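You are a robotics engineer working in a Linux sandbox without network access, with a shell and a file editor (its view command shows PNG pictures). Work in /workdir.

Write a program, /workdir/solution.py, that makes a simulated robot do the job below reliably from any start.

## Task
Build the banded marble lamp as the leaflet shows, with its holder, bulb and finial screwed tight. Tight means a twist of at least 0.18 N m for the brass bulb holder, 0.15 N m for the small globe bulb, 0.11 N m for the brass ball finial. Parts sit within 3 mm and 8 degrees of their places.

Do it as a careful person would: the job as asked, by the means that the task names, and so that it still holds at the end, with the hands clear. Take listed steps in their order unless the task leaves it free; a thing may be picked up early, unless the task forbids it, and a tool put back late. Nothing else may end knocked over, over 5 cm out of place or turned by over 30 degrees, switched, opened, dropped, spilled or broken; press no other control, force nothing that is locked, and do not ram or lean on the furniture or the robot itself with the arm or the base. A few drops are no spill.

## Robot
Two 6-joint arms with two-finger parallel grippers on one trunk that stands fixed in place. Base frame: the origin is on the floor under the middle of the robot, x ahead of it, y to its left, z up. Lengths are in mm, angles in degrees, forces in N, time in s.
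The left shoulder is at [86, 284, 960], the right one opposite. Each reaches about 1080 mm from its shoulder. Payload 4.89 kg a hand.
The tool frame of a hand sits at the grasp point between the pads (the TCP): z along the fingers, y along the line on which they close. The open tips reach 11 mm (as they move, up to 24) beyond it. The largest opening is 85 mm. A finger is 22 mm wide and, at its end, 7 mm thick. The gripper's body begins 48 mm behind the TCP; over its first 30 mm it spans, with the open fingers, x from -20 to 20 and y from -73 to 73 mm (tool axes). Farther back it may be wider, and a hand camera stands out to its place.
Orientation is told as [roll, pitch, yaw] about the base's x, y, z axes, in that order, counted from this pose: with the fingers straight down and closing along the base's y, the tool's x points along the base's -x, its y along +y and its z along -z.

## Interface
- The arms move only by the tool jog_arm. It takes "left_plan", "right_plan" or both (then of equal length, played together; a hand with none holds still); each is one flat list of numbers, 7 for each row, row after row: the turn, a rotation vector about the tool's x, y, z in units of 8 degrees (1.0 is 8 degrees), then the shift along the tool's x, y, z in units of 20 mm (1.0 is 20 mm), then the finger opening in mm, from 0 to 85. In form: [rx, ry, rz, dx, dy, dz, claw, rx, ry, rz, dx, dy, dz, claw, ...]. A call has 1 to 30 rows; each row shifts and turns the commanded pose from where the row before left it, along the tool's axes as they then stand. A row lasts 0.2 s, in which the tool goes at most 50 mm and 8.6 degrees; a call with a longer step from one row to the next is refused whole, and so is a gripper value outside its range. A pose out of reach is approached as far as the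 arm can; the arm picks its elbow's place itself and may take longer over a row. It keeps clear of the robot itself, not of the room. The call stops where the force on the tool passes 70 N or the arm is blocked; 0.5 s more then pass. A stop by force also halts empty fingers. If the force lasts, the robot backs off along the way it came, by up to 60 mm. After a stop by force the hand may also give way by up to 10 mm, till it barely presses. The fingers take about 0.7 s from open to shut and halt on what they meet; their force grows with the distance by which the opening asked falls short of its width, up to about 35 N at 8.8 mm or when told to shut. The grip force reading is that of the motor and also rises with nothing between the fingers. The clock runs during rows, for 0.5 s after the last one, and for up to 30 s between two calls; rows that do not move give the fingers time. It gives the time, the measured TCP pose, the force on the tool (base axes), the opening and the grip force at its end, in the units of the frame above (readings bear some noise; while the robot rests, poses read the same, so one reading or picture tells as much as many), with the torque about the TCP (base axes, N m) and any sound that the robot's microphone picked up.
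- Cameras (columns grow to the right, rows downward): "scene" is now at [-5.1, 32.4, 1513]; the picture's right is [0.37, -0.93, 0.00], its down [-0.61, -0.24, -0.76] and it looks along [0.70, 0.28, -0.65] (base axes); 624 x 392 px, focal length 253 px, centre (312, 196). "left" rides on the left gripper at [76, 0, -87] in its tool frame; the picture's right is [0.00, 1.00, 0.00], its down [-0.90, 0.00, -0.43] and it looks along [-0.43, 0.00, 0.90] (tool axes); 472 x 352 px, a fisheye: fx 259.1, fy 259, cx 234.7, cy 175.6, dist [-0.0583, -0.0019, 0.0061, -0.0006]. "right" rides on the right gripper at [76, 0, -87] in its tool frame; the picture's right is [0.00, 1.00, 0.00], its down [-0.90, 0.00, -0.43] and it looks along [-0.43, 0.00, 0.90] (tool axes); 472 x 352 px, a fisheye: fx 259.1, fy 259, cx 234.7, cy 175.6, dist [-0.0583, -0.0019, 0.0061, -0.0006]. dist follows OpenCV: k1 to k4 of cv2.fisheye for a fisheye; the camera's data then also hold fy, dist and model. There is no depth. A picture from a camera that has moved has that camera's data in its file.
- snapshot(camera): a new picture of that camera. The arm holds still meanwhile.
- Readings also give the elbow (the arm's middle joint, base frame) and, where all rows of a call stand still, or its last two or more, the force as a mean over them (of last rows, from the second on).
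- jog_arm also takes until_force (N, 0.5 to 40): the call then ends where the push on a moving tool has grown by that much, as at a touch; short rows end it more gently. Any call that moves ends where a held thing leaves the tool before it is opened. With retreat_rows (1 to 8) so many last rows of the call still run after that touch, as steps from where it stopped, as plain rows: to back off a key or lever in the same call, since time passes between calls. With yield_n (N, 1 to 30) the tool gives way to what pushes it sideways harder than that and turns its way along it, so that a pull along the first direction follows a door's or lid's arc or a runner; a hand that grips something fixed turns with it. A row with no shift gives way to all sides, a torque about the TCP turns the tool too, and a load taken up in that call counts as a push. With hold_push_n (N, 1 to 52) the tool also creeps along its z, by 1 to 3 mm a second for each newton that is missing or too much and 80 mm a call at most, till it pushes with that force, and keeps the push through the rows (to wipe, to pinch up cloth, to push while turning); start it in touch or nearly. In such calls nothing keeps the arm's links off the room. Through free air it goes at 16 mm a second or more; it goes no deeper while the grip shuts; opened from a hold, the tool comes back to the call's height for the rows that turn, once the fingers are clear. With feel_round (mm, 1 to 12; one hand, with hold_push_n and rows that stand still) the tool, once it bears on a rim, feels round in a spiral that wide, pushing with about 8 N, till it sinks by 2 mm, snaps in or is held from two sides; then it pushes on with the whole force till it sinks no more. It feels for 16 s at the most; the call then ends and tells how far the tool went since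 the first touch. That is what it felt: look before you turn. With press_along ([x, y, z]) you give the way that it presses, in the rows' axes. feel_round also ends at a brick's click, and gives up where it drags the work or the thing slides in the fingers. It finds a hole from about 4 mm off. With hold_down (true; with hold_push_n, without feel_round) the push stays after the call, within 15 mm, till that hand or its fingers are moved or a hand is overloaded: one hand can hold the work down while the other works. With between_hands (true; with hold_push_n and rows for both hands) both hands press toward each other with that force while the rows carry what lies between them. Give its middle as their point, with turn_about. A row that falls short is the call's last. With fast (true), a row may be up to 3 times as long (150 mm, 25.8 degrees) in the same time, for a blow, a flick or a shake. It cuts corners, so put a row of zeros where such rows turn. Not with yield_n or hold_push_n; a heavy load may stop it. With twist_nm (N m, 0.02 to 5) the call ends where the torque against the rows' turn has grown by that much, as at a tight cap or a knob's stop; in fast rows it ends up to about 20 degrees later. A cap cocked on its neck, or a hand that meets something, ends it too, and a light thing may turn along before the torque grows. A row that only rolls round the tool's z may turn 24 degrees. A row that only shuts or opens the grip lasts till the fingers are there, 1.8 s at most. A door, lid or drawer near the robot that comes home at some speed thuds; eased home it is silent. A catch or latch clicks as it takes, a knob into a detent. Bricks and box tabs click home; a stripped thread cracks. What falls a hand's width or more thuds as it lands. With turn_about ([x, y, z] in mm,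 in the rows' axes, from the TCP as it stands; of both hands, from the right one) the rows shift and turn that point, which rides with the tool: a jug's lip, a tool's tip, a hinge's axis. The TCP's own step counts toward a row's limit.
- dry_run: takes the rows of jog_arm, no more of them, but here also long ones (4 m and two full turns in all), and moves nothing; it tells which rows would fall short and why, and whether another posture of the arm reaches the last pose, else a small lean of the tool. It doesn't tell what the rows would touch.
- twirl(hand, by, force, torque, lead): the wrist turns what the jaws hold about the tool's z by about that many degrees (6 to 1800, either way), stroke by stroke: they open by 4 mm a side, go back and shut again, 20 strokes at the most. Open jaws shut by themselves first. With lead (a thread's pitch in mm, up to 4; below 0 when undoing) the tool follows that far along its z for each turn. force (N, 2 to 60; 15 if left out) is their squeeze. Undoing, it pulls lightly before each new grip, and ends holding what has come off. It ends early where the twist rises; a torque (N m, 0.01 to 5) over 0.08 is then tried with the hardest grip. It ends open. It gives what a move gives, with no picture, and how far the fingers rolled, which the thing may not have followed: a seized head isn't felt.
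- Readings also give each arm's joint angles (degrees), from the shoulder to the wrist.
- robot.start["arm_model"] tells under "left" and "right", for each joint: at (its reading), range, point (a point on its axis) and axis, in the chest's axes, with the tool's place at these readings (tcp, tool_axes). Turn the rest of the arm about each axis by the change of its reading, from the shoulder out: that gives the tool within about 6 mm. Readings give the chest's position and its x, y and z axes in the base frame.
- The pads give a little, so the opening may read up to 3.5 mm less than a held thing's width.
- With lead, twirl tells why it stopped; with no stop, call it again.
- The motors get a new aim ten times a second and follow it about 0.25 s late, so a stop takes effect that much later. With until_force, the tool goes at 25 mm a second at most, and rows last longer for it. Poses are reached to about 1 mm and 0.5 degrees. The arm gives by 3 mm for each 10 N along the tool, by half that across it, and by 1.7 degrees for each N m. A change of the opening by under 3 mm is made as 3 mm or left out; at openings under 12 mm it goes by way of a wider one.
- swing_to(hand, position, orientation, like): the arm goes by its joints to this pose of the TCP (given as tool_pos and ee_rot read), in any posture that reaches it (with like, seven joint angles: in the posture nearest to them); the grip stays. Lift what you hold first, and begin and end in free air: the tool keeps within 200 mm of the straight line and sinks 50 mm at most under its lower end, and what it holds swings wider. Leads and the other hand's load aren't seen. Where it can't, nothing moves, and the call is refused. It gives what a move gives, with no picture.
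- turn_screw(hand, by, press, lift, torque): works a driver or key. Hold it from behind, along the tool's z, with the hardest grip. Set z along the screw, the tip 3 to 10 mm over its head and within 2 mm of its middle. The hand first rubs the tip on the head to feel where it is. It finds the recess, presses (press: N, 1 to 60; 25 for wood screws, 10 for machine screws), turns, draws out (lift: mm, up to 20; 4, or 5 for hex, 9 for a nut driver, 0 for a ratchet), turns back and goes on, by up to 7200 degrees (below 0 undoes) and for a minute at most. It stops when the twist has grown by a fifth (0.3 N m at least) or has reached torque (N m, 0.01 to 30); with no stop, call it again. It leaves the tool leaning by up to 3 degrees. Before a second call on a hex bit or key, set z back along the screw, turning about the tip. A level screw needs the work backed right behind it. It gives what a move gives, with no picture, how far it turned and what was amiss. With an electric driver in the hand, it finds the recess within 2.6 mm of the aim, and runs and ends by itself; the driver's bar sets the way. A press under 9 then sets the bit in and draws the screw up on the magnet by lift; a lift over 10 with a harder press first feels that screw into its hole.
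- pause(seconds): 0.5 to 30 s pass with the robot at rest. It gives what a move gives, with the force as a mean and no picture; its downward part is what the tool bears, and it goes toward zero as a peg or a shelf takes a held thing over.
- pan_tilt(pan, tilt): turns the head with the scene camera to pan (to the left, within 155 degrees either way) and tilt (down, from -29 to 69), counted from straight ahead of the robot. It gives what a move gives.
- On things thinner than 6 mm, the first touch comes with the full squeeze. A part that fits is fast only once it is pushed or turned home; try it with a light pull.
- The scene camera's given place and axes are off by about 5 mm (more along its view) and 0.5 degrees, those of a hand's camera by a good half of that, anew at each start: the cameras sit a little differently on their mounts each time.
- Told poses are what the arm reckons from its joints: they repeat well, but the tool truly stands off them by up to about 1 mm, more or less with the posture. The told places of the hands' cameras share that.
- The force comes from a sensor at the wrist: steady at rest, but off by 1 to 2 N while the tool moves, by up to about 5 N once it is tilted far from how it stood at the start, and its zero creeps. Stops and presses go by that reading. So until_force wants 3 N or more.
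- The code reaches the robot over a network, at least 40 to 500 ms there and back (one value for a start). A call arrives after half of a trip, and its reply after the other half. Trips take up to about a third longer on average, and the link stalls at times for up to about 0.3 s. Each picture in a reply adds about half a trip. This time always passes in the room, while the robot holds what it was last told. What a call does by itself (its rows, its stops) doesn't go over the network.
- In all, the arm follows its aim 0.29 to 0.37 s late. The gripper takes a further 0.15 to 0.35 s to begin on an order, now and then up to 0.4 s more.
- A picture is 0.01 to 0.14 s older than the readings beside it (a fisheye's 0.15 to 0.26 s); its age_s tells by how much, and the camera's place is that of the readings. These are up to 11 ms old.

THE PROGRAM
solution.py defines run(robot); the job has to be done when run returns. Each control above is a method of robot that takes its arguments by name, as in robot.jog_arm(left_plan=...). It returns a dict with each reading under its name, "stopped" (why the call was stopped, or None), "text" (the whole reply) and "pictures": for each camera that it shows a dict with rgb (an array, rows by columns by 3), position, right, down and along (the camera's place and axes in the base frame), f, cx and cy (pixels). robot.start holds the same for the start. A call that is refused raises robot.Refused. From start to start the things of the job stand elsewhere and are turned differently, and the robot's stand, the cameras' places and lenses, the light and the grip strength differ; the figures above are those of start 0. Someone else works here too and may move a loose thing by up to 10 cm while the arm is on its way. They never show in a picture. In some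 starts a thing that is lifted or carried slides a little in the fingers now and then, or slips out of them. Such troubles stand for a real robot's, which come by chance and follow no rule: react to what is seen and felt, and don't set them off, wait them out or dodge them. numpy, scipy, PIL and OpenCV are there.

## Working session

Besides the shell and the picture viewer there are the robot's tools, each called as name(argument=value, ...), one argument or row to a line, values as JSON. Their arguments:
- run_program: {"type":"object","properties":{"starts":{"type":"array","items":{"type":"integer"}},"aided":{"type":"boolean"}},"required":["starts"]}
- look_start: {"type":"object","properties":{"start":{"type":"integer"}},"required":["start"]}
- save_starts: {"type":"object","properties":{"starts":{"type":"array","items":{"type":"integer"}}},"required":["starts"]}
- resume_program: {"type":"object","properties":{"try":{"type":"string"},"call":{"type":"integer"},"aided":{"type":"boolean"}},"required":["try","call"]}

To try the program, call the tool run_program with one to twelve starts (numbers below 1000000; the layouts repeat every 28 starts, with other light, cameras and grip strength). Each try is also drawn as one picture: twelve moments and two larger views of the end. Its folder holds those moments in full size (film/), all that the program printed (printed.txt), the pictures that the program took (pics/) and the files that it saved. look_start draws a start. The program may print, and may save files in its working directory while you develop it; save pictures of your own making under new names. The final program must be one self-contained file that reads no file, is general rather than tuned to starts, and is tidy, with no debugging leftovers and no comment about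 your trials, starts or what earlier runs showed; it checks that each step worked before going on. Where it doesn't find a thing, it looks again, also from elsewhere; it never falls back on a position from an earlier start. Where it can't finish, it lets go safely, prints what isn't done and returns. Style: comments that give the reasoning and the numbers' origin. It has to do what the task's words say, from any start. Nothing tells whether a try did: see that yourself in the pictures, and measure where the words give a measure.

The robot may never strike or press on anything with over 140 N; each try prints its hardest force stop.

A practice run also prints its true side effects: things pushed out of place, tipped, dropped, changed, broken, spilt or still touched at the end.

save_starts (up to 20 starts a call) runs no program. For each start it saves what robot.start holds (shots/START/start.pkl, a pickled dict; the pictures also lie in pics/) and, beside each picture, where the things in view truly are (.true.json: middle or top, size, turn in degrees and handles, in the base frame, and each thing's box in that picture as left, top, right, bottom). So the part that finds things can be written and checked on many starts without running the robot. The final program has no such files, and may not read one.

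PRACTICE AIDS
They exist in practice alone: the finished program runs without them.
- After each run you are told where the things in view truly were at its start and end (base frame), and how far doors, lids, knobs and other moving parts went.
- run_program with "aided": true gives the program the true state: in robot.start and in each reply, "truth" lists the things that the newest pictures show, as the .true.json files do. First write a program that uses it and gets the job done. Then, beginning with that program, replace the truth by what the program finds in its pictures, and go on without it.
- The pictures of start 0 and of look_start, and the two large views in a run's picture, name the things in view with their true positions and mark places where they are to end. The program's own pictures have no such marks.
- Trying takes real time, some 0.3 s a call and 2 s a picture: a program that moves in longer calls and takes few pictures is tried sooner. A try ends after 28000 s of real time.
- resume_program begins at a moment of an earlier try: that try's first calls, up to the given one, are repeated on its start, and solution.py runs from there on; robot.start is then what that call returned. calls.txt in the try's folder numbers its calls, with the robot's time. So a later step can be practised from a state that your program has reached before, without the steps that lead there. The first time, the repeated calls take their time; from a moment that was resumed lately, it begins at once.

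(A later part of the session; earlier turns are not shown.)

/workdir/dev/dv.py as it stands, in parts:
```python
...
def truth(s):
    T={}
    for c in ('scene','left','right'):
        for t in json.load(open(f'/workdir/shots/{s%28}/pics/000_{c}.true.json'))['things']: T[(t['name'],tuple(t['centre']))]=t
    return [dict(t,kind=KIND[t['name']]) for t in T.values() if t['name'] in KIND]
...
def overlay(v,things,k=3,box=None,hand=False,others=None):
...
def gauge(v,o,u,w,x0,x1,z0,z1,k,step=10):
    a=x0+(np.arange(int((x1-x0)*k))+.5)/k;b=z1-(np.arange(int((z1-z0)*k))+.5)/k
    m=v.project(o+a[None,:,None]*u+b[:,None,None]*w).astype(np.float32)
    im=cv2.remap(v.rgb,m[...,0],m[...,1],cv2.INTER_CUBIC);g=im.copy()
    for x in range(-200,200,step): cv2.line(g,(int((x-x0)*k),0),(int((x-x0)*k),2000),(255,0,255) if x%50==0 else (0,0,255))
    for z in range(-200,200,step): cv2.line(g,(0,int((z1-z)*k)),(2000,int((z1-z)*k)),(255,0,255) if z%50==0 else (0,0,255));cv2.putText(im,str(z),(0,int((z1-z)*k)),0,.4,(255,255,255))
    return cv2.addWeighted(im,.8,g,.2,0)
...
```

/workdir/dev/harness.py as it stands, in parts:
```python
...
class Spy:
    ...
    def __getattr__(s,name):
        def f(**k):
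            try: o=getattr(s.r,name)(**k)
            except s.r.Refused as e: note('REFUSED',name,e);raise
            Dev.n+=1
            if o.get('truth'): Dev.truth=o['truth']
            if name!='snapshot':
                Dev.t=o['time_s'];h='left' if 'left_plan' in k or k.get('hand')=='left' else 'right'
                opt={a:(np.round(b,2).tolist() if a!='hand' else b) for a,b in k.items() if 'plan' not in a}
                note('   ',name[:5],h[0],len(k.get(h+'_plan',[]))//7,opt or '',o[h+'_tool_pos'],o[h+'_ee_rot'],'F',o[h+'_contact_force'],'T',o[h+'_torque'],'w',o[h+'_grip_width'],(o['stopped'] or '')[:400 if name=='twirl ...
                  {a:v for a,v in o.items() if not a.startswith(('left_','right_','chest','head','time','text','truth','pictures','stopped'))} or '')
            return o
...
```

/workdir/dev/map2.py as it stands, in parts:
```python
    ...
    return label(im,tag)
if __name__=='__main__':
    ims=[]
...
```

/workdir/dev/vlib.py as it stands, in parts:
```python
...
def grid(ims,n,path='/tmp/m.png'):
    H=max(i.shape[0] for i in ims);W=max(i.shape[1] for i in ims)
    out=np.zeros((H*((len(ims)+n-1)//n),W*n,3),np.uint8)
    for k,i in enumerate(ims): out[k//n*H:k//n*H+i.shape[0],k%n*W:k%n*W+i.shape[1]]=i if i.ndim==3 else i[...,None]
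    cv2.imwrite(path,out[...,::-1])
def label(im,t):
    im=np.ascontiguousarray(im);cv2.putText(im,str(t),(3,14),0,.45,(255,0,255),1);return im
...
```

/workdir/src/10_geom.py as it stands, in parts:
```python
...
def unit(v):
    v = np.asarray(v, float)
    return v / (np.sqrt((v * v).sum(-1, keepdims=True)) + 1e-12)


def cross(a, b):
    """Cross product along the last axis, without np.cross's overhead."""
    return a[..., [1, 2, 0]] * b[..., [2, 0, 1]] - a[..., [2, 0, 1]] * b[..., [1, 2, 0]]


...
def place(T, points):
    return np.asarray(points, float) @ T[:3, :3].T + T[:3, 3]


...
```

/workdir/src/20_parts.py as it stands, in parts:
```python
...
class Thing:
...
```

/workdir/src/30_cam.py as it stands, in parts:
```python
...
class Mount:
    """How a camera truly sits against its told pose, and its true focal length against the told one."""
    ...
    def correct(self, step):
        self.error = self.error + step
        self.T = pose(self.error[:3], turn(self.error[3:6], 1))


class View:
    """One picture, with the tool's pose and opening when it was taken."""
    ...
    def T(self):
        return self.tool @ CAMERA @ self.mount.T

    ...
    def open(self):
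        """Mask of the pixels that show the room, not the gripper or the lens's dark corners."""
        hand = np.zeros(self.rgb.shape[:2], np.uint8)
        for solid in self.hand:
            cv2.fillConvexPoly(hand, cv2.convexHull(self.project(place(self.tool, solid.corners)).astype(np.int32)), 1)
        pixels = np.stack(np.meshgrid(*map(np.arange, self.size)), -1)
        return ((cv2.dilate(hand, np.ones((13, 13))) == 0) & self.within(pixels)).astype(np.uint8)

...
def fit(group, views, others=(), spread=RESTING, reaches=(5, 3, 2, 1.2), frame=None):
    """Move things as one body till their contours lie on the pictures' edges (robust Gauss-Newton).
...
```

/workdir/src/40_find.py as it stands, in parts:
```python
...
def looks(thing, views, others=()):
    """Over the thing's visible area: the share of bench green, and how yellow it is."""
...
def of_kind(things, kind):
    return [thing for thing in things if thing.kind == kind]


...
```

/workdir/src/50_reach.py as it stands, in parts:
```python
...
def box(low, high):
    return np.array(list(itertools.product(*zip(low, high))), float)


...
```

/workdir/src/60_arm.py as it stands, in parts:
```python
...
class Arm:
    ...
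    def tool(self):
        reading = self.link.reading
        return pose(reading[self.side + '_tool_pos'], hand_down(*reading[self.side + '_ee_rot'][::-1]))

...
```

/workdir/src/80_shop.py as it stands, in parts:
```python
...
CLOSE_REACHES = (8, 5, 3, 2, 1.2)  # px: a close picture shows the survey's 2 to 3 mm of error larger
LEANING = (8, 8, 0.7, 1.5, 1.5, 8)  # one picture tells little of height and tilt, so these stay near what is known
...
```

run_program(
  starts=[0,12,22],
  aided=true,
)

```text
start 0: the program ran to its end; ended at 120 s after 38 calls; force stops 0; side effects: ml bulb is still touched; picture: runs/009_start0/film.png
truly, at the start (base frame, mm): marble lamp foot middle [953.0, 3.0, 821.0], turned -90.0 degrees; short marble block middle [904.0, 267.0, 756.0], turned -154.0 degrees; brass band middle [657.0, 520.0, 761.0], turned -91.0 degrees; thin marble block middle [823.0, 638.0, 746.0], turned -10.0 degrees; brass band middle [656.0, 445.0, 761.0], turned -91.0 degrees; thin marble block middle [742.0, 193.0, 746.0], turned 26.0 degrees; brass band middle [655.0, 370.0, 761.0], turned -91.0 degrees; tall marble block middle [912.0, 435.0, 762.0], turned 153.0 degrees; harp saddle middle [770.0, 358.0, 752.0], turned 90.0 degrees; brass lamp harp middle [680.0, -182.0, 817.0], turned -85.0 degrees; small lampshade middle [853.0, -196.0, 794.0], turned 110.0 degrees; brass bulb holder middle [671.0, 26.0, 755.0], turned 39.0 degrees; small globe bulb middle [799.0, -14.0, 759.0], turned -83.0 degrees; brass ball finial middle [839.0, 190.0, 752.0], turned 123.0 degrees; oak parts stand middle [675.0, -137.0, 755.0], turned -85.0 degrees; oak peg board middle [655.0, 395.0, 751.0], turned -91.0 degrees
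truly, at the end (base frame, mm): marble lamp foot middle [953.0, 3.0, 821.0], turned -90.0 degrees; short marble block middle [904.0, 267.0, 756.0], turned -154.0 degrees; brass band middle [657.0, 520.0, 761.0], turned -91.0 degrees; thin marble block middle [823.0, 638.0, 746.0], turned -10.0 degrees; brass band middle [656.0, 445.0, 761.0], turned -91.0 degrees; thin marble block middle [742.0, 193.0, 746.0], turned 26.0 degrees; brass band middle [655.0, 370.0, 761.0], turned -91.0 degrees; tall marble block middle [912.0, 435.0, 762.0], turned 153.0 degrees; harp saddle middle [770.0, 358.0, 752.0], turned 90.0 degrees; brass lamp harp middle [680.0, -182.0, 817.0], turned -85.0 degrees; small lampshade middle [831.0, -280.0, 794.0], turned 110.0 degrees; brass bulb holder middle [671.0, 26.0, 755.0], turned 39.0 degrees; small globe bulb middle [669.0, -76.0, 824.0], turned 159.0 degrees; brass ball finial middle [839.0, 190.0, 752.0], turned 123.0 degrees; oak parts stand middle [675.0, -137.0, 755.0], turned -85.0 degrees; oak peg board middle [655.0, 395.0, 751.0], turned -91.0 degrees
the stand is not seen where it was; looking again
^^^^^^
  File "solution.py", line 1680, in mate
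    self.confirm(partner, [view])
    ~~~~~~~~~~~~^^^^^^^^^^^^^^^^^
  File "solution.py", line 1870, in g
    try: r=f(s,*a,**k)
           ~^^^^^^^^^^
  File "solution.py", line 1553, in confirm
    raise Trouble(f'the {group[0].kind} is not seen where it was')
<run_path>.Trouble: the stand is not seen where it was

During handling of the above exception, another exception occurred:

Traceback (most recent call last):
  File "solution.py", line 1896, in run
    try: MAIN(j)
         ~~~~^^^
  File "solution.py", line 1900, in MAIN
    def MAIN(j): j.build()
                 ~~~~~~~^^
  File "solution.py", line 1818, in build
    self.recover()
    ~~~~~~~~~~~~^^
  File "solution.py", line 1870, in g
    try: r=f(s,*a,**k)
           ~^^^^^^^^^^
  File "solution.py", line 1797, in recover
    raise SystemExit('holding')
SystemExit: holding

lamp 0 119s cpu 21

start 12: the program ran to its end; ended at 207 s after 54 calls; force stops 0; side effects: ml bulb is still touched; picture: runs/009_start12/film.png
truly, at the start (base frame, mm): marble lamp foot middle [957.0, 39.0, 821.0], turned -175.0 degrees; short marble block middle [848.0, 110.0, 756.0], turned -92.0 degrees; brass band middle [714.0, 497.0, 761.0], turned -93.0 degrees; thin marble block middle [901.0, 336.0, 746.0], turned 4.0 degrees; brass band middle [710.0, 423.0, 761.0], turned -93.0 degrees; thin marble block middle [846.0, 466.0, 746.0], turned -95.0 degrees; brass band middle [706.0, 348.0, 761.0], turned -93.0 degrees; tall marble block middle [1002.0, 303.0, 762.0], turned 88.0 degrees; harp saddle middle [893.0, 218.0, 752.0], turned 1.0 degrees; brass lamp harp middle [737.0, -166.0, 817.0], turned -85.0 degrees; small lampshade middle [917.0, -205.0, 794.0], turned -99.0 degrees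; brass bulb holder middle [864.0, -55.0, 755.0], turned 167.0 degrees; small globe bulb middle [677.0, -46.0, 761.0], turned 133.0 degrees; brass ball finial middle [789.0, 201.0, 752.0], turned -141.0 degrees; oak peg board middle [707.0, 373.0, 751.0], turned -93.0 degrees; oak parts stand middle [732.0, -122.0, 755.0], turned -85.0 degrees
truly, at the end (base frame, mm): marble lamp foot middle [957.0, 39.0, 821.0], turned -175.0 degrees; short marble block middle [848.0, 110.0, 756.0], turned -92.0 degrees; brass band middle [714.0, 497.0, 761.0], turned -93.0 degrees; thin marble block middle [901.0, 336.0, 746.0], turned 4.0 degrees; brass band middle [710.0, 423.0, 761.0], turned -93.0 degrees; thin marble block middle [846.0, 466.0, 746.0], turned -95.0 degrees; brass band middle [706.0, 348.0, 761.0], turned -93.0 degrees; tall marble block middle [1002.0, 303.0, 762.0], turned 88.0 degrees; harp saddle middle [893.0, 218.0, 752.0], turned 1.0 degrees; brass lamp harp middle [743.0, -160.0, 817.0], turned -84.0 degrees; small lampshade middle [917.0, -205.0, 794.0], turned -99.0 degrees; brass bulb holder middle [864.0, -55.0, 755.0], turned 167.0 degrees; small globe bulb middle [729.0, -55.0, 788.0], turned -132.0 degrees; brass ball finial middle [789.0, 201.0, 752.0], turned -141.0 degrees; oak parts stand middle [737.0, -115.0, 755.0], turned -84.0 degrees; oak peg board middle [707.0, 373.0, 751.0], turned -93.0 degrees
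the bulb does not go on; looking again
^^^^^^^^^^^^^^^^^^^^
  File "solution.py", line 1693, in attach
    self.mate(arm, step, goal, partner)
    ~~~~~~~~~^^^^^^^^^^^^^^^^^^^^^^^^^^
  File "solution.py", line 1870, in g
    try: r=f(s,*a,**k)
           ~^^^^^^^^^^
  File "solution.py", line 1689, in mate
    raise Trouble(f'the {part.kind} does not go on')
<run_path>.Trouble: the bulb does not go on

During handling of the above exception, another exception occurred:

Traceback (most recent call last):
  File "solution.py", line 1896, in run
    try: MAIN(j)
         ~~~~^^^
  File "solution.py", line 1900, in MAIN
    def MAIN(j): j.build()
                 ~~~~~~~^^
  File "solution.py", line 1818, in build
    self.recover()
    ~~~~~~~~~~~~^^
  File "solution.py", line 1870, in g
    try: r=f(s,*a,**k)
           ~^^^^^^^^^^
  File "solution.py", line 1797, in recover
    raise SystemExit('holding')
SystemExit: holding

lamp 0 206s cpu 25

start 22: the program ran to its end; ended at 198 s after 50 calls; force stops 0; side effects: ml bulb is still touched; picture: runs/009_start22/film.png
truly, at the start (base frame, mm): marble lamp foot middle [877.0, 135.0, 821.0], turned 6.0 degrees; short marble block middle [927.0, 6.0, 756.0], turned -122.0 degrees; brass band middle [668.0, 540.0, 761.0], turned -88.0 degrees; thin marble block middle [762.0, 502.0, 746.0], turned -135.0 degrees; brass band middle [671.0, 465.0, 761.0], turned -88.0 degrees; thin marble block middle [946.0, 532.0, 746.0], turned 43.0 degrees; brass band middle [674.0, 390.0, 761.0], turned -88.0 degrees; tall marble block middle [716.0, 665.0, 762.0], turned -49.0 degrees; harp saddle middle [820.0, 394.0, 752.0], turned -33.0 degrees; brass lamp harp middle [660.0, -256.0, 817.0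], turned -99.0 degrees; small lampshade middle [924.0, -243.0, 794.0], turned 150.0 degrees; brass bulb holder middle [843.0, 260.0, 755.0], turned 152.0 degrees; small globe bulb middle [648.0, 139.0, 759.0], turned 148.0 degrees; brass ball finial middle [751.0, 250.0, 752.0], turned 62.0 degrees; oak peg board middle [673.0, 415.0, 751.0], turned -88.0 degrees; oak parts stand middle [666.0, -211.0, 755.0], turned -99.0 degrees
truly, at the end (base frame, mm): marble lamp foot middle [877.0, 135.0, 821.0], turned 6.0 degrees; short marble block middle [927.0, 6.0, 756.0], turned -122.0 degrees; brass band middle [668.0, 540.0, 761.0], turned -88.0 degrees; thin marble block middle [946.0, 532.0, 746.0], turned 43.0 degrees; tall marble block middle [716.0, 665.0, 762.0], turned -49.0 degrees; harp saddle middle [820.0, 394.0, 752.0], turned -33.0 degrees; brass lamp harp middle [668.0, -253.0, 817.0], turned -102.0 degrees; small lampshade middle [924.0, -243.0, 794.0], turned 150.0 degrees; brass bulb holder middle [843.0, 260.0, 755.0], turned 152.0 degrees; small globe bulb middle [688.0, -149.0, 788.0], turned 134.0 degrees; oak parts stand middle [674.0, -208.0, 755.0], turned -102.0 degrees
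the bulb does not go on; looking again
^^^^^^^^^^^^^^^^^^^^
  File "solution.py", line 1693, in attach
    self.mate(arm, step, goal, partner)
    ~~~~~~~~~^^^^^^^^^^^^^^^^^^^^^^^^^^
  File "solution.py", line 1870, in g
    try: r=f(s,*a,**k)
           ~^^^^^^^^^^
  File "solution.py", line 1689, in mate
    raise Trouble(f'the {part.kind} does not go on')
<run_path>.Trouble: the bulb does not go on

During handling of the above exception, another exception occurred:

Traceback (most recent call last):
  File "solution.py", line 1896, in run
    try: MAIN(j)
         ~~~~^^^
  File "solution.py", line 1900, in MAIN
    def MAIN(j): j.build()
                 ~~~~~~~^^
  File "solution.py", line 1818, in build
    self.recover()
    ~~~~~~~~~~~~^^
  File "solution.py", line 1870, in g
    try: r=f(s,*a,**k)
           ~^^^^^^^^^^
  File "solution.py", line 1797, in recover
    raise SystemExit('holding')
SystemExit: holding

lamp 0 198s cpu 23
```

```bash
cd /workdir/dev; cat > lk.py <<'E'
"""lk.py run n1 n2 ... [-k zoom] [-b kind:radius] [-raw]: overlays of logged looks"""
from dv import *
def looks_of(run):
    f=open(glob.glob(f'/workdir/runs/{run}*/looks.pkl')[0] if '_' not in run else f'/workdir/runs/{run}/looks.pkl','rb');o=[]
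    while True:
        try:o.append(pickle.load(f))
        except EOFError:return o
def view_of(L):
    m=Mount();m.correct(L['arms'][L['side']][0])
    return View(dict(L['cam'],rgb=cv2.imdecode(L['jpg'],1)),L['side'],L['tool'],L['opening'],m)
def things_of(L): return [Thing(d['kind'],d['T'],d['level']) for d in L['things']]
if __name__=='__main__':
    a=sys.argv[1:];k=1;box=None;raw='-raw' in a;a=[x for x in a if x!='-raw'];cols=None
    if '-k' in a:i=a.index('-k');k=float(a[i+1]);del a[i:i+2]
    if '-c' in a:i=a.index('-c');cols=int(a[i+1]);del a[i:i+2]
    if '-b' in a:i=a.index('-b');box=a[i+1].split(':');del a[i:i+2]
    ims=[]
    for x in a:
        if '_' in x: LL={L['n']:L for L in looks_of(x)};r=x;continue
        L=LL[int(x)];v=view_of(L);TH=things_of(L);b=None
        if box:
            c=place(v.tool,[0,0,15]) if box[0]=='tcp' else min([t.middle for t in TH if t.kind.startswith(box[0])],key=lambda p:np.linalg.norm(p-v.tool[:3,3]))
            b=(c,float(box[1]))
        ims.append(label(overlay(v,[] if raw else TH,k,b),f'{r[-7:]} {x}'))
    grid(ims,cols or max(1,min(len(ims),int(1900/ims[0].shape[1]))))
E
cat > lg.sh <<'E'
#!/bin/bash
# lg.sh run from to : log lines between call numbers
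awk -v a=${2:-0} -v b=${3:-99999} '{n=substr($1,2)+0} n>=a && n<=b' /workdir/runs/$1/log.txt | sed 's/array(//g; s/np.float64//g; s/, /,/g; s/stopped in row/STOP/; s/the force on the tool changed by as much.*asked/touch/; s/the force on the tool changed by .*/touch/' | cut -c1-${4:-230}
E
chmod +x lg.sh; ./lg.sh 009_start0 26 40 330;./lg.sh 009_start12 28 60
```

```text
[26 69s]     look
[27 74s]     jog_a r 17  [790.2,-280.7,1040.0] [0.0,0.0,80.2] F [0.1,-0.1,-0.5] T [0.03,-0.01,0.02] w 85.2  {"right joints allow a turn about the tool's z of": [250.0,-90.0]}
[28 74s]     look
[28 74s] SURVEY missing [] [('leaflet',(0.76)),('peg board',(0.87)),('stand',(0.69)),('foot',(0.73)),('shade',(0.63)),('harp',(0.68)),('thin block',(0.83)),('thin block',(0.8)),('tall block',(0.79)),('short block',(0.78)),('saddle',(0.78)),('band',(0.73)),('band',(0.7)),('band',(0.68)),('finial',(0.68)),('bulb',(0.67)),('holder'
[28 74s] CKPT 0  cpu 20
[28 74s] PICK bulb right lean -3 w 45 [799.9 -12.4 758.3]
[29 100s]     jog_a r 26  [779.4,-7.8,826.4] [0.1,39.2,169.2] F [0.4,-0.3,-1.0] T [0.01,-0.01,0.02] w 85.2  {"right joints allow a turn about the tool's z of": [320.0,-20.0]}
[30 102s]     jog_a r 3  [779.4,-7.8,826.5] [0.1,39.2,169.2] F [0.5,-0.2,-0.7] T [0.0,0.02,0.02] w 59.2  {"right joints allow a turn about the tool's z of": [320.0,-20.0]}
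[31 102s]     look
[31 102s]   confirm bulb 1 moved [ 0.6  1.5 -0. ] [-0.  -0.   1.7] sup 0.62 err [ 1.3  2.1 -0.7] tilt 78/78 yaw -16.3 
[32 104s]     jog_a r 3  [779.5,-8.2,797.4] [-0.2,39.5,170.5] F [0.4,-0.3,-0.5] T [0.04,0.05,0.02] w 59.2  {"right joints allow a turn about the tool's z of": [320.0,-20.0]}
[33 106s]     jog_a r 6 {'until_force': 5.0} [779.9,-9.1,771.3] [-0.2,39.5,170.5] F [0.6,0.1,-0.7] T [0.0,0.05,0.0] w 59.2  {"right joints allow a turn about the tool's z of": [320.0,-20.0]}
[34 109s]     jog_a r 3  [779.8,-9.1,771.3] [-0.2,39.6,170.4] F [0.8,0.1,1.9] T [0.01,0.03,-0.01] w 43.6  {"right joints allow a turn about the tool's z of": [320.0,-20.0]}
[35 111s]     jog_a r 5 {'until_force': 25} [779.6,-8.9,792.7] [-0.2,39.5,170.5] F [0.3,-0.1,-1.4] T [0.01,-0.02,-0.01] w 43.6  {"right joints allow a turn about the tool's z of": [320.0,-20.0]}
[36 112s]     jog_a r 4  [779.5,-9.0,826.1] [-0.2,39.5,170.5] F [0.5,0.1,-1.3] T [-0.03,0.0,-0.02] w 43.6  {"right joints allow a turn about the tool's z of": [320.0,-20.0]}
[36 112s] MATE bulb
[37 119s]     jog_a r 28  [660.6,-78.7,846.3] [-0.2,-38.7,5.7] F [0.5,0.1,-0.8] T [0.03,0.06,0.0] w 43.6  {"right joints allow a turn about the tool's z of": [160.0,-180.0]}
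[38 119s]     look
[38 119s]   held moved [ 0.2  0.1 -0. ] [-0.  -0.2  0. ] sup 0.37 0.37 err [ 0.3 -1.8 -0.5] tilt 0/7 yaw 26.6
[38 119s] TROUBLE the stand is not seen where it was
[38 119s]   confirm stand 1 moved [0. 0. 0.] [0. 0. 0.] sup 0.33 err [-0.3 -0.7  0. ] tilt 0/0 yaw 0.3 
[38 119s] CKPT 0  cpu 21
[38 119s] Traceback (most recent call last):
[28 67s]     look
[28 67s] SURVEY missing [] [('leaflet',(0.7)),('peg board',(0.81)),('stand',(0.68)),('foot',(0.73)),('shade',(0.74)),('harp',(0.68)),('short block',(0.79)),('saddle',(0.72)),('tall block',(0.7)),('holder',(0.7)),('thin block',(0.6
[28 67s] CKPT 0  cpu 23
[29 95s]     jog_a r 27  [677.1,-47.7,830.4] [-0.4,-0.1,-60.1] F [-0.4,-0.3,0.8] T [0.04,-0.04,0.0] w 85.1  {"right joints allow a turn about the tool's z of": [90.0,-250.0]}
[30 95s]     look
[31 102s]     jog_a r 29  [676.9,-45.3,830.7] [-0.2,-0.2,120.0] F [-0.9,-0.6,0.9] T [0.08,-0.12,0.02] w 85.1  {"right joints allow a turn about the tool's z of": [270.0,-70.0]}
[32 102s]     look
[32 102s]   confirm bulb 1 moved [-0.  0.  0.] [ 0. -0.  0.] sup 0.67 err [-0.1  0.1 -2.2] tilt 82/85 yaw 22.7 
[32 102s] PICK bulb right lean -3 w 45 [676.9 -45.9 758.8]
[33 109s]     jog_a r 30  [663.1,-59.8,825.1] [21.8,32.4,-95.8] F [-1.3,1.0,-2.3] T [0.02,-0.26,-0.09] w 85.1  {"right joints allow a turn about the tool's z of": [50.0,-290.0]}
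[34 111s]     jog_a r 8  [661.7,-61.6,824.4] [-0.1,43.7,-133.1] F [-1.9,1.0,-2.5] T [0.07,-0.35,-0.13] w 85.1  {"right joints allow a turn about the tool's z of": [20.0,-320.0]}
[35 113s]     jog_a r 3  [661.7,-61.6,824.5] [-0.1,43.7,-133.1] F [-1.9,0.9,-2.5] T [0.08,-0.35,-0.12] w 59.2  {"right joints allow a turn about the tool's z of": [20.0,-320.0]}
[36 113s]     look
[36 113s]   confirm bulb 1 moved [-0.1  1.  -0.2] [-0.   0.   0.9] sup 0.74 err [ 0.2  0.7 -2.4] tilt 82/85 yaw 23.4 
[37 115s]     jog_a r 3  [661.8,-61.7,796.5] [0.1,43.5,-131.9] F [-1.7,0.2,-3.0] T [0.19,-0.35,-0.06] w 59.2  {"right joints allow a turn about the tool's z of": [20.0,-320.0]}
[38 117s]     jog_a r 6 {'until_force': 5.0} [663.0,-61.5,769.1] [0.0,43.5,-131.9] F [-1.0,0.7,-2.3] T [0.1,-0.23,-0.04] w 59.2  {"right joints allow a turn about the tool's z of": [20.0,-320.0]}
[39 119s]     jog_a r 3  [663.0,-61.5,769.2] [0.0,43.5,-131.9] F [-0.8,0.6,-2.3] T [0.11,-0.22,-0.02] w 44.0  {"right joints allow a turn about the tool's z of": [20.0,-320.0]}
[40 120s]     jog_a r 5 {'until_force': 25} [663.1,-61.3,791.2] [0.0,43.5,-132.0] F [-0.5,0.5,-2.8] T [0.13,-0.21,-0.02] w 44.0  {"right joints allow a turn about the tool's z of": [20.0,-320.0]}
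[41 122s]     jog_a r 4  [663.2,-61.4,824.7] [0.1,43.5,-131.9] F [-0.9,0.5,-3.2] T [0.15,-0.25,-0.03] w 44.0  {"right joints allow a turn about the tool's z of": [20.0,-320.0]}
[41 122s] MATE bulb
[42 128s]     jog_a r 27  [719.0,-61.9,846.3] [-0.3,-38.5,2.5] F [-0.5,1.0,-1.3] T [-0.09,-0.13,-0.05] w 44.0  {"right joints allow a turn about the tool's z of": [160.0,-190.0]}
[43 128s]     look
[43 128s]   held moved [-0.3  0.1  0. ] [ 0.1 -0.8  0. ] sup 0.58 0.62 err [ 1.1  0.4 -0.4] tilt 1/3 yaw -43.0
[43 128s]   confirm stand 1 moved [1.3 1.2 0. ] [ 0.  -0.   0.7] sup 0.43 err [1.4 1.5 0. ] tilt 0/0 yaw 1.0 
[44 130s]     jog_a r 2  [720.3,-61.7,847.2] [0.4,-37.8,3.2] F [-0.4,1.0,-1.7] T [-0.11,-0.16,-0.05] w 44.0  {"right joints allow a turn about the tool's z of": [160.0,-190.0]}
[45 131s]     jog_a r 2  [719.8,-61.2,836.4] [-0.2,-37.8,3.6] F [-0.5,0.7,-1.0] T [-0.08,-0.1,-0.03] w 44.0  {"right joints allow a turn about the tool's z of": [160.0,-190.0]}
[46 132s]     jog_a r 2  [721.1,-61.7,832.7] [-0.2,-37.9,3.6] F [-0.1,0.6,-0.8] T [-0.07,-0.05,-0.01] w 44.0  {"right joints allow a turn about the tool's z of": [160.0,-190.0]}
[47 133s]     jog_a r 7 {'until_force': 5.0} [721.0,-61.8,823.7] [-0.3,-37.9,3.6] F [0.0,0.3,-1.6] T [-0.04,-0.08,0.01] w 44.0 STOP 4 (right hand): touch
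[48 151s]     jog_a r 3 {'hold_push_n': 8.0,'feel_round': 3,'press_along': [0.61,0.0,0.79]} [719.8,-59.4,810.3] [-1.0,-37.7,3.1] F [-4.3,-4.9,7.8] T [-0.34,0.0,-0.06] w 44.0  {"right joints allow a turn about the tool's z of": [16
[49 152s]     jog_a r 2 {'until_force': 5.0} [719.7,-58.6,810.5] [-1.1,-37.7,3.5] F [0.8,-0.9,-0.4] T [-0.18,-0.2,-0.08] w 44.0 STOP 2 (right hand): touch
[50 170s]     jog_a r 3 {'hold_push_n': 8.0,'feel_round': 3,'press_along': [0.61,0.02,0.79]} [720.0,-55.6,809.9] [-0.3,-37.5,2.7] F [-4.4,-2.0,5.9] T [-0.21,0.04,-0.07] w 44.0  {"right joints allow a turn about the tool's z of": [
[51 171s]     jog_a r 2 {'until_force': 5.0} [721.1,-55.6,809.9] [-0.4,-37.7,3.5] F [0.7,-0.4,0.4] T [-0.05,-0.21,0.0] w 44.0 STOP 2 (right hand): touch
[52 188s]     jog_a r 3 {'hold_push_n': 8.0,'feel_round': 3,'press_along': [0.61,0.01,0.79]} [722.9,-53.4,809.2] [0.1,-37.4,3.6] F [-3.9,1.7,6.4] T [-0.03,0.03,-0.03] w 44.0  {"right joints allow a turn about the tool's z of": [16
[53 189s]     jog_a r 2 {'until_force': 5.0} [723.7,-53.6,809.4] [0.1,-37.4,3.6] F [-2.1,2.4,0.3] T [0.02,-0.14,-0.01] w 44.0 STOP 2 (right hand): touch
[54 206s]     jog_a r 3 {'hold_push_n': 8.0,'feel_round': 3,'press_along': [0.61,-0.0,0.79]} [722.3,-54.5,808.7] [-0.8,-38.4,2.7] F [4.1,-3.6,7.6] T [-0.37,-0.29,-0.1] w 44.0  {"right joints allow a turn about the tool's z of": [1
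[54 206s] TROUBLE the bulb does not go on
[54 206s] CKPT 0  cpu 25
[54 206s] Traceback (most recent call last):
```

```bash
cd /workdir/dev; sed -i "s/'stopped'))} or ''/'stopped','left joints','right joints'))} or ''/" harness.py; python3 lk.py 009_start0 31 38 009_start12 36 43 -k 2 -c 2; python3 -c "
from dv import *
print({t['kind']:t['size'] for t in truth(0)})"
```

```text
{'foot': [110.0, 110.0, 163.0], 'short block': [56.0, 56.0, 32.0], 'band': [43.0, 43.0, 6.0], 'thin block': [40.0, 40.0, 12.0], 'tall block': [52.0, 52.0, 44.0], 'saddle': [82.0, 32.0, 24.0], 'harp': [88.0, 22.0, 130.0], 'shade': [150.0, 150.0, 108.0], 'holder': [30.0, 30.0, 40.0], 'bulb': [45.0, 45.0, 72.0], 'finial': [27.0, 27.0, 40.0], 'stand': [190.0, 60.0, 30.0], 'peg board': [330.0, 60.0, 23.0]}
```

View /tmp/m.png

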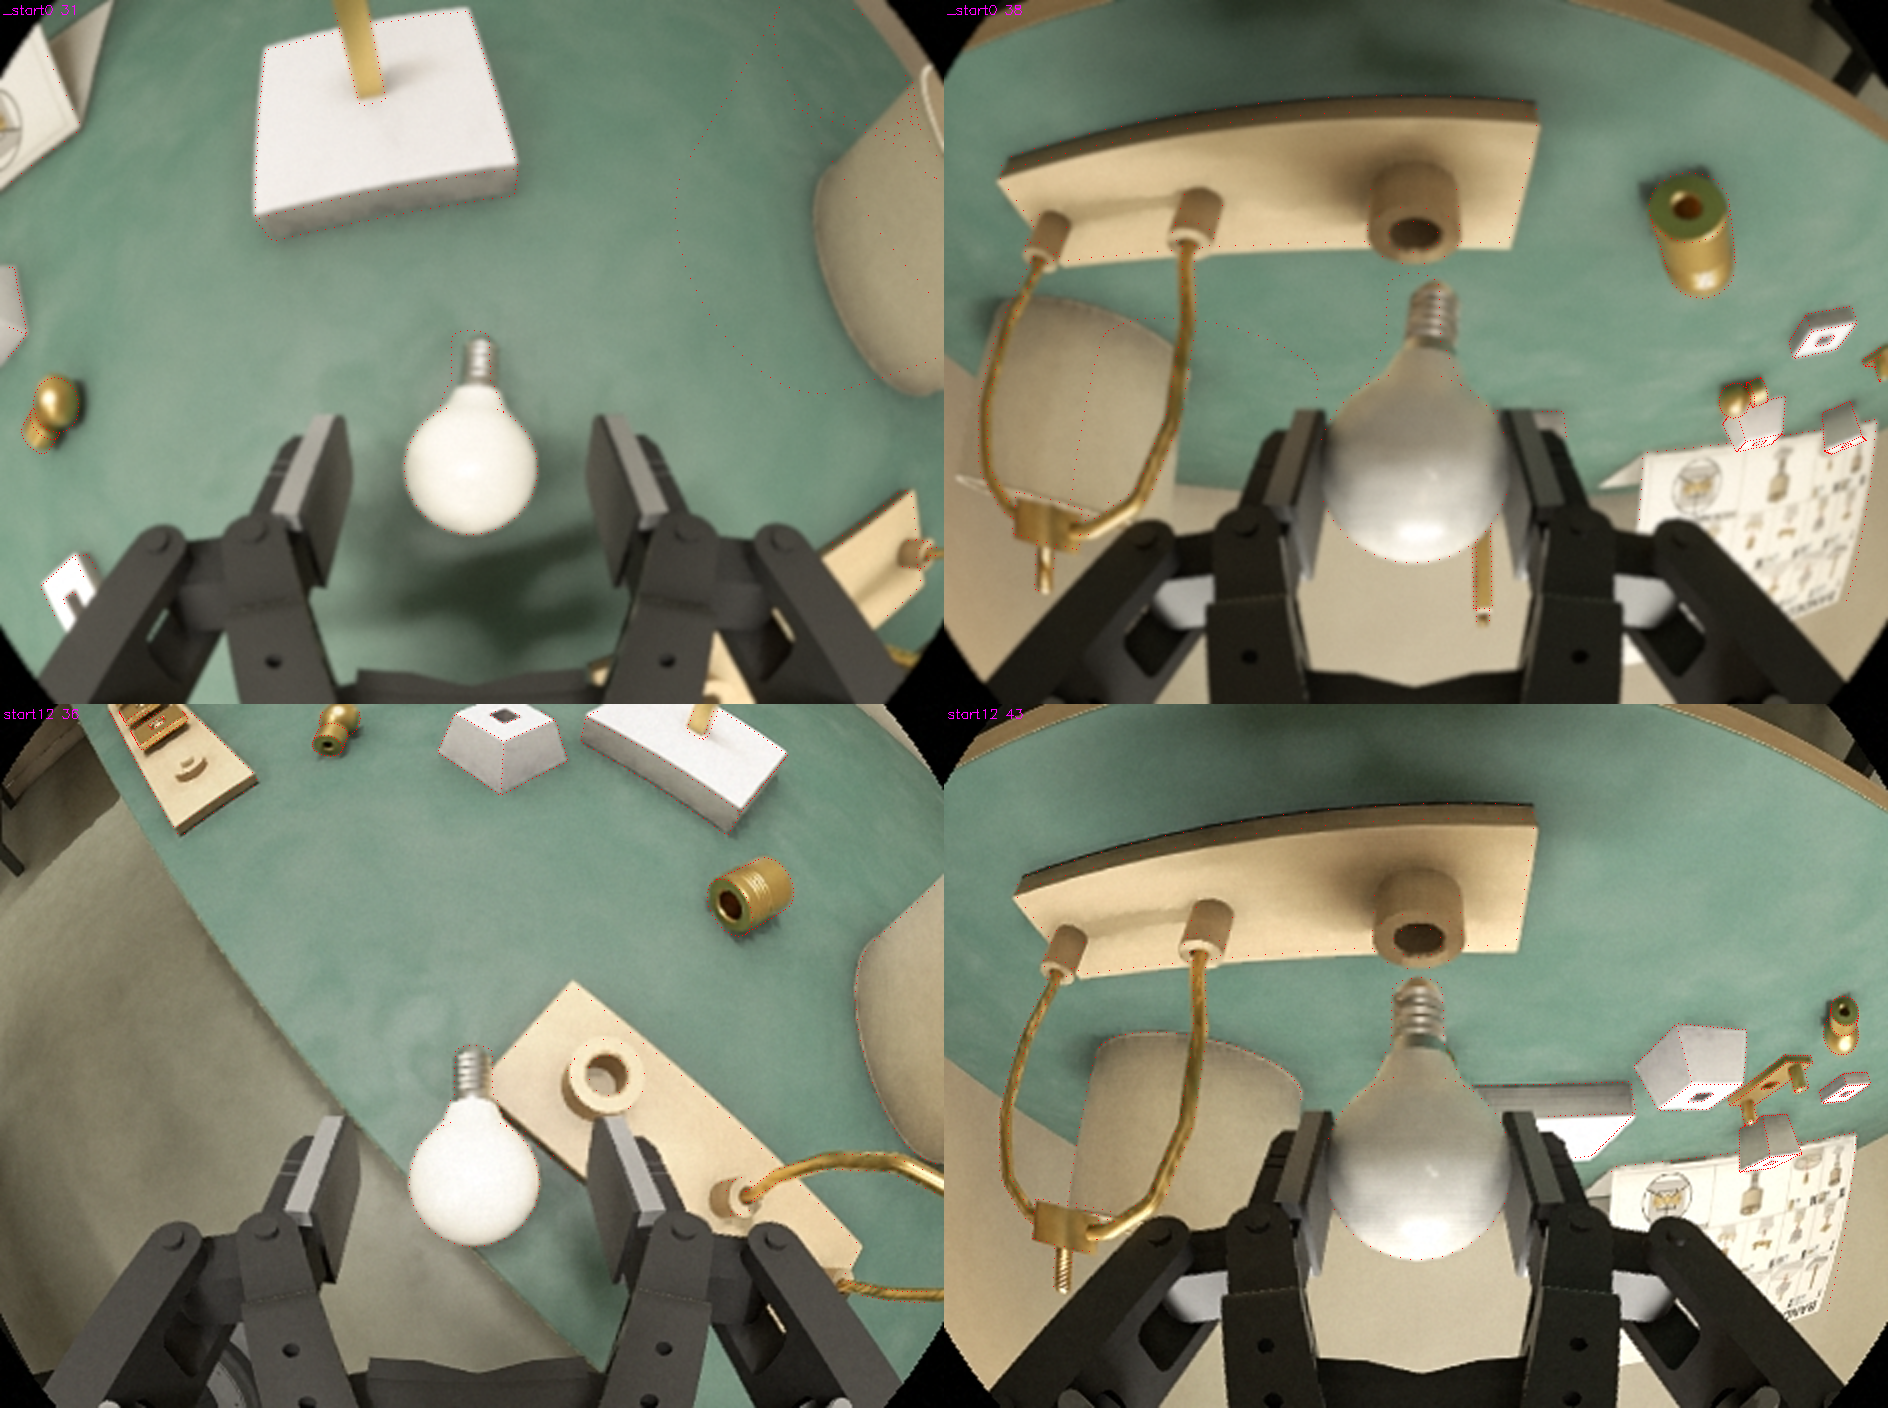

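```bash
cd /workdir/dev; cat > t21.py <<'E'
from lk import *
ims=[]
for run,n in (('009_start12',43),('009_start12',36),('009_start22',None)):
    LL=looks_of(run);L=[l for l in LL if l['n']==n][0] if n else LL[-1]
    v=view_of(L);TH=things_of(L);b=of_kind(TH,'bulb')[0]
    fit([b],[v],TH,(2,2,.5,5,5,5) if n!=36 else LEANING,CLOSE_REACHES)
    ax=b.T[:3,2];u=unit(cross(ax,v.T[:3,3]-b.middle))
    ims.append(gauge(v,b.T[:3,3],u,ax,-30,30,-8,78,8,5))
grid(ims,3)
E
python3 t21.py
```

```text
(no output)
```

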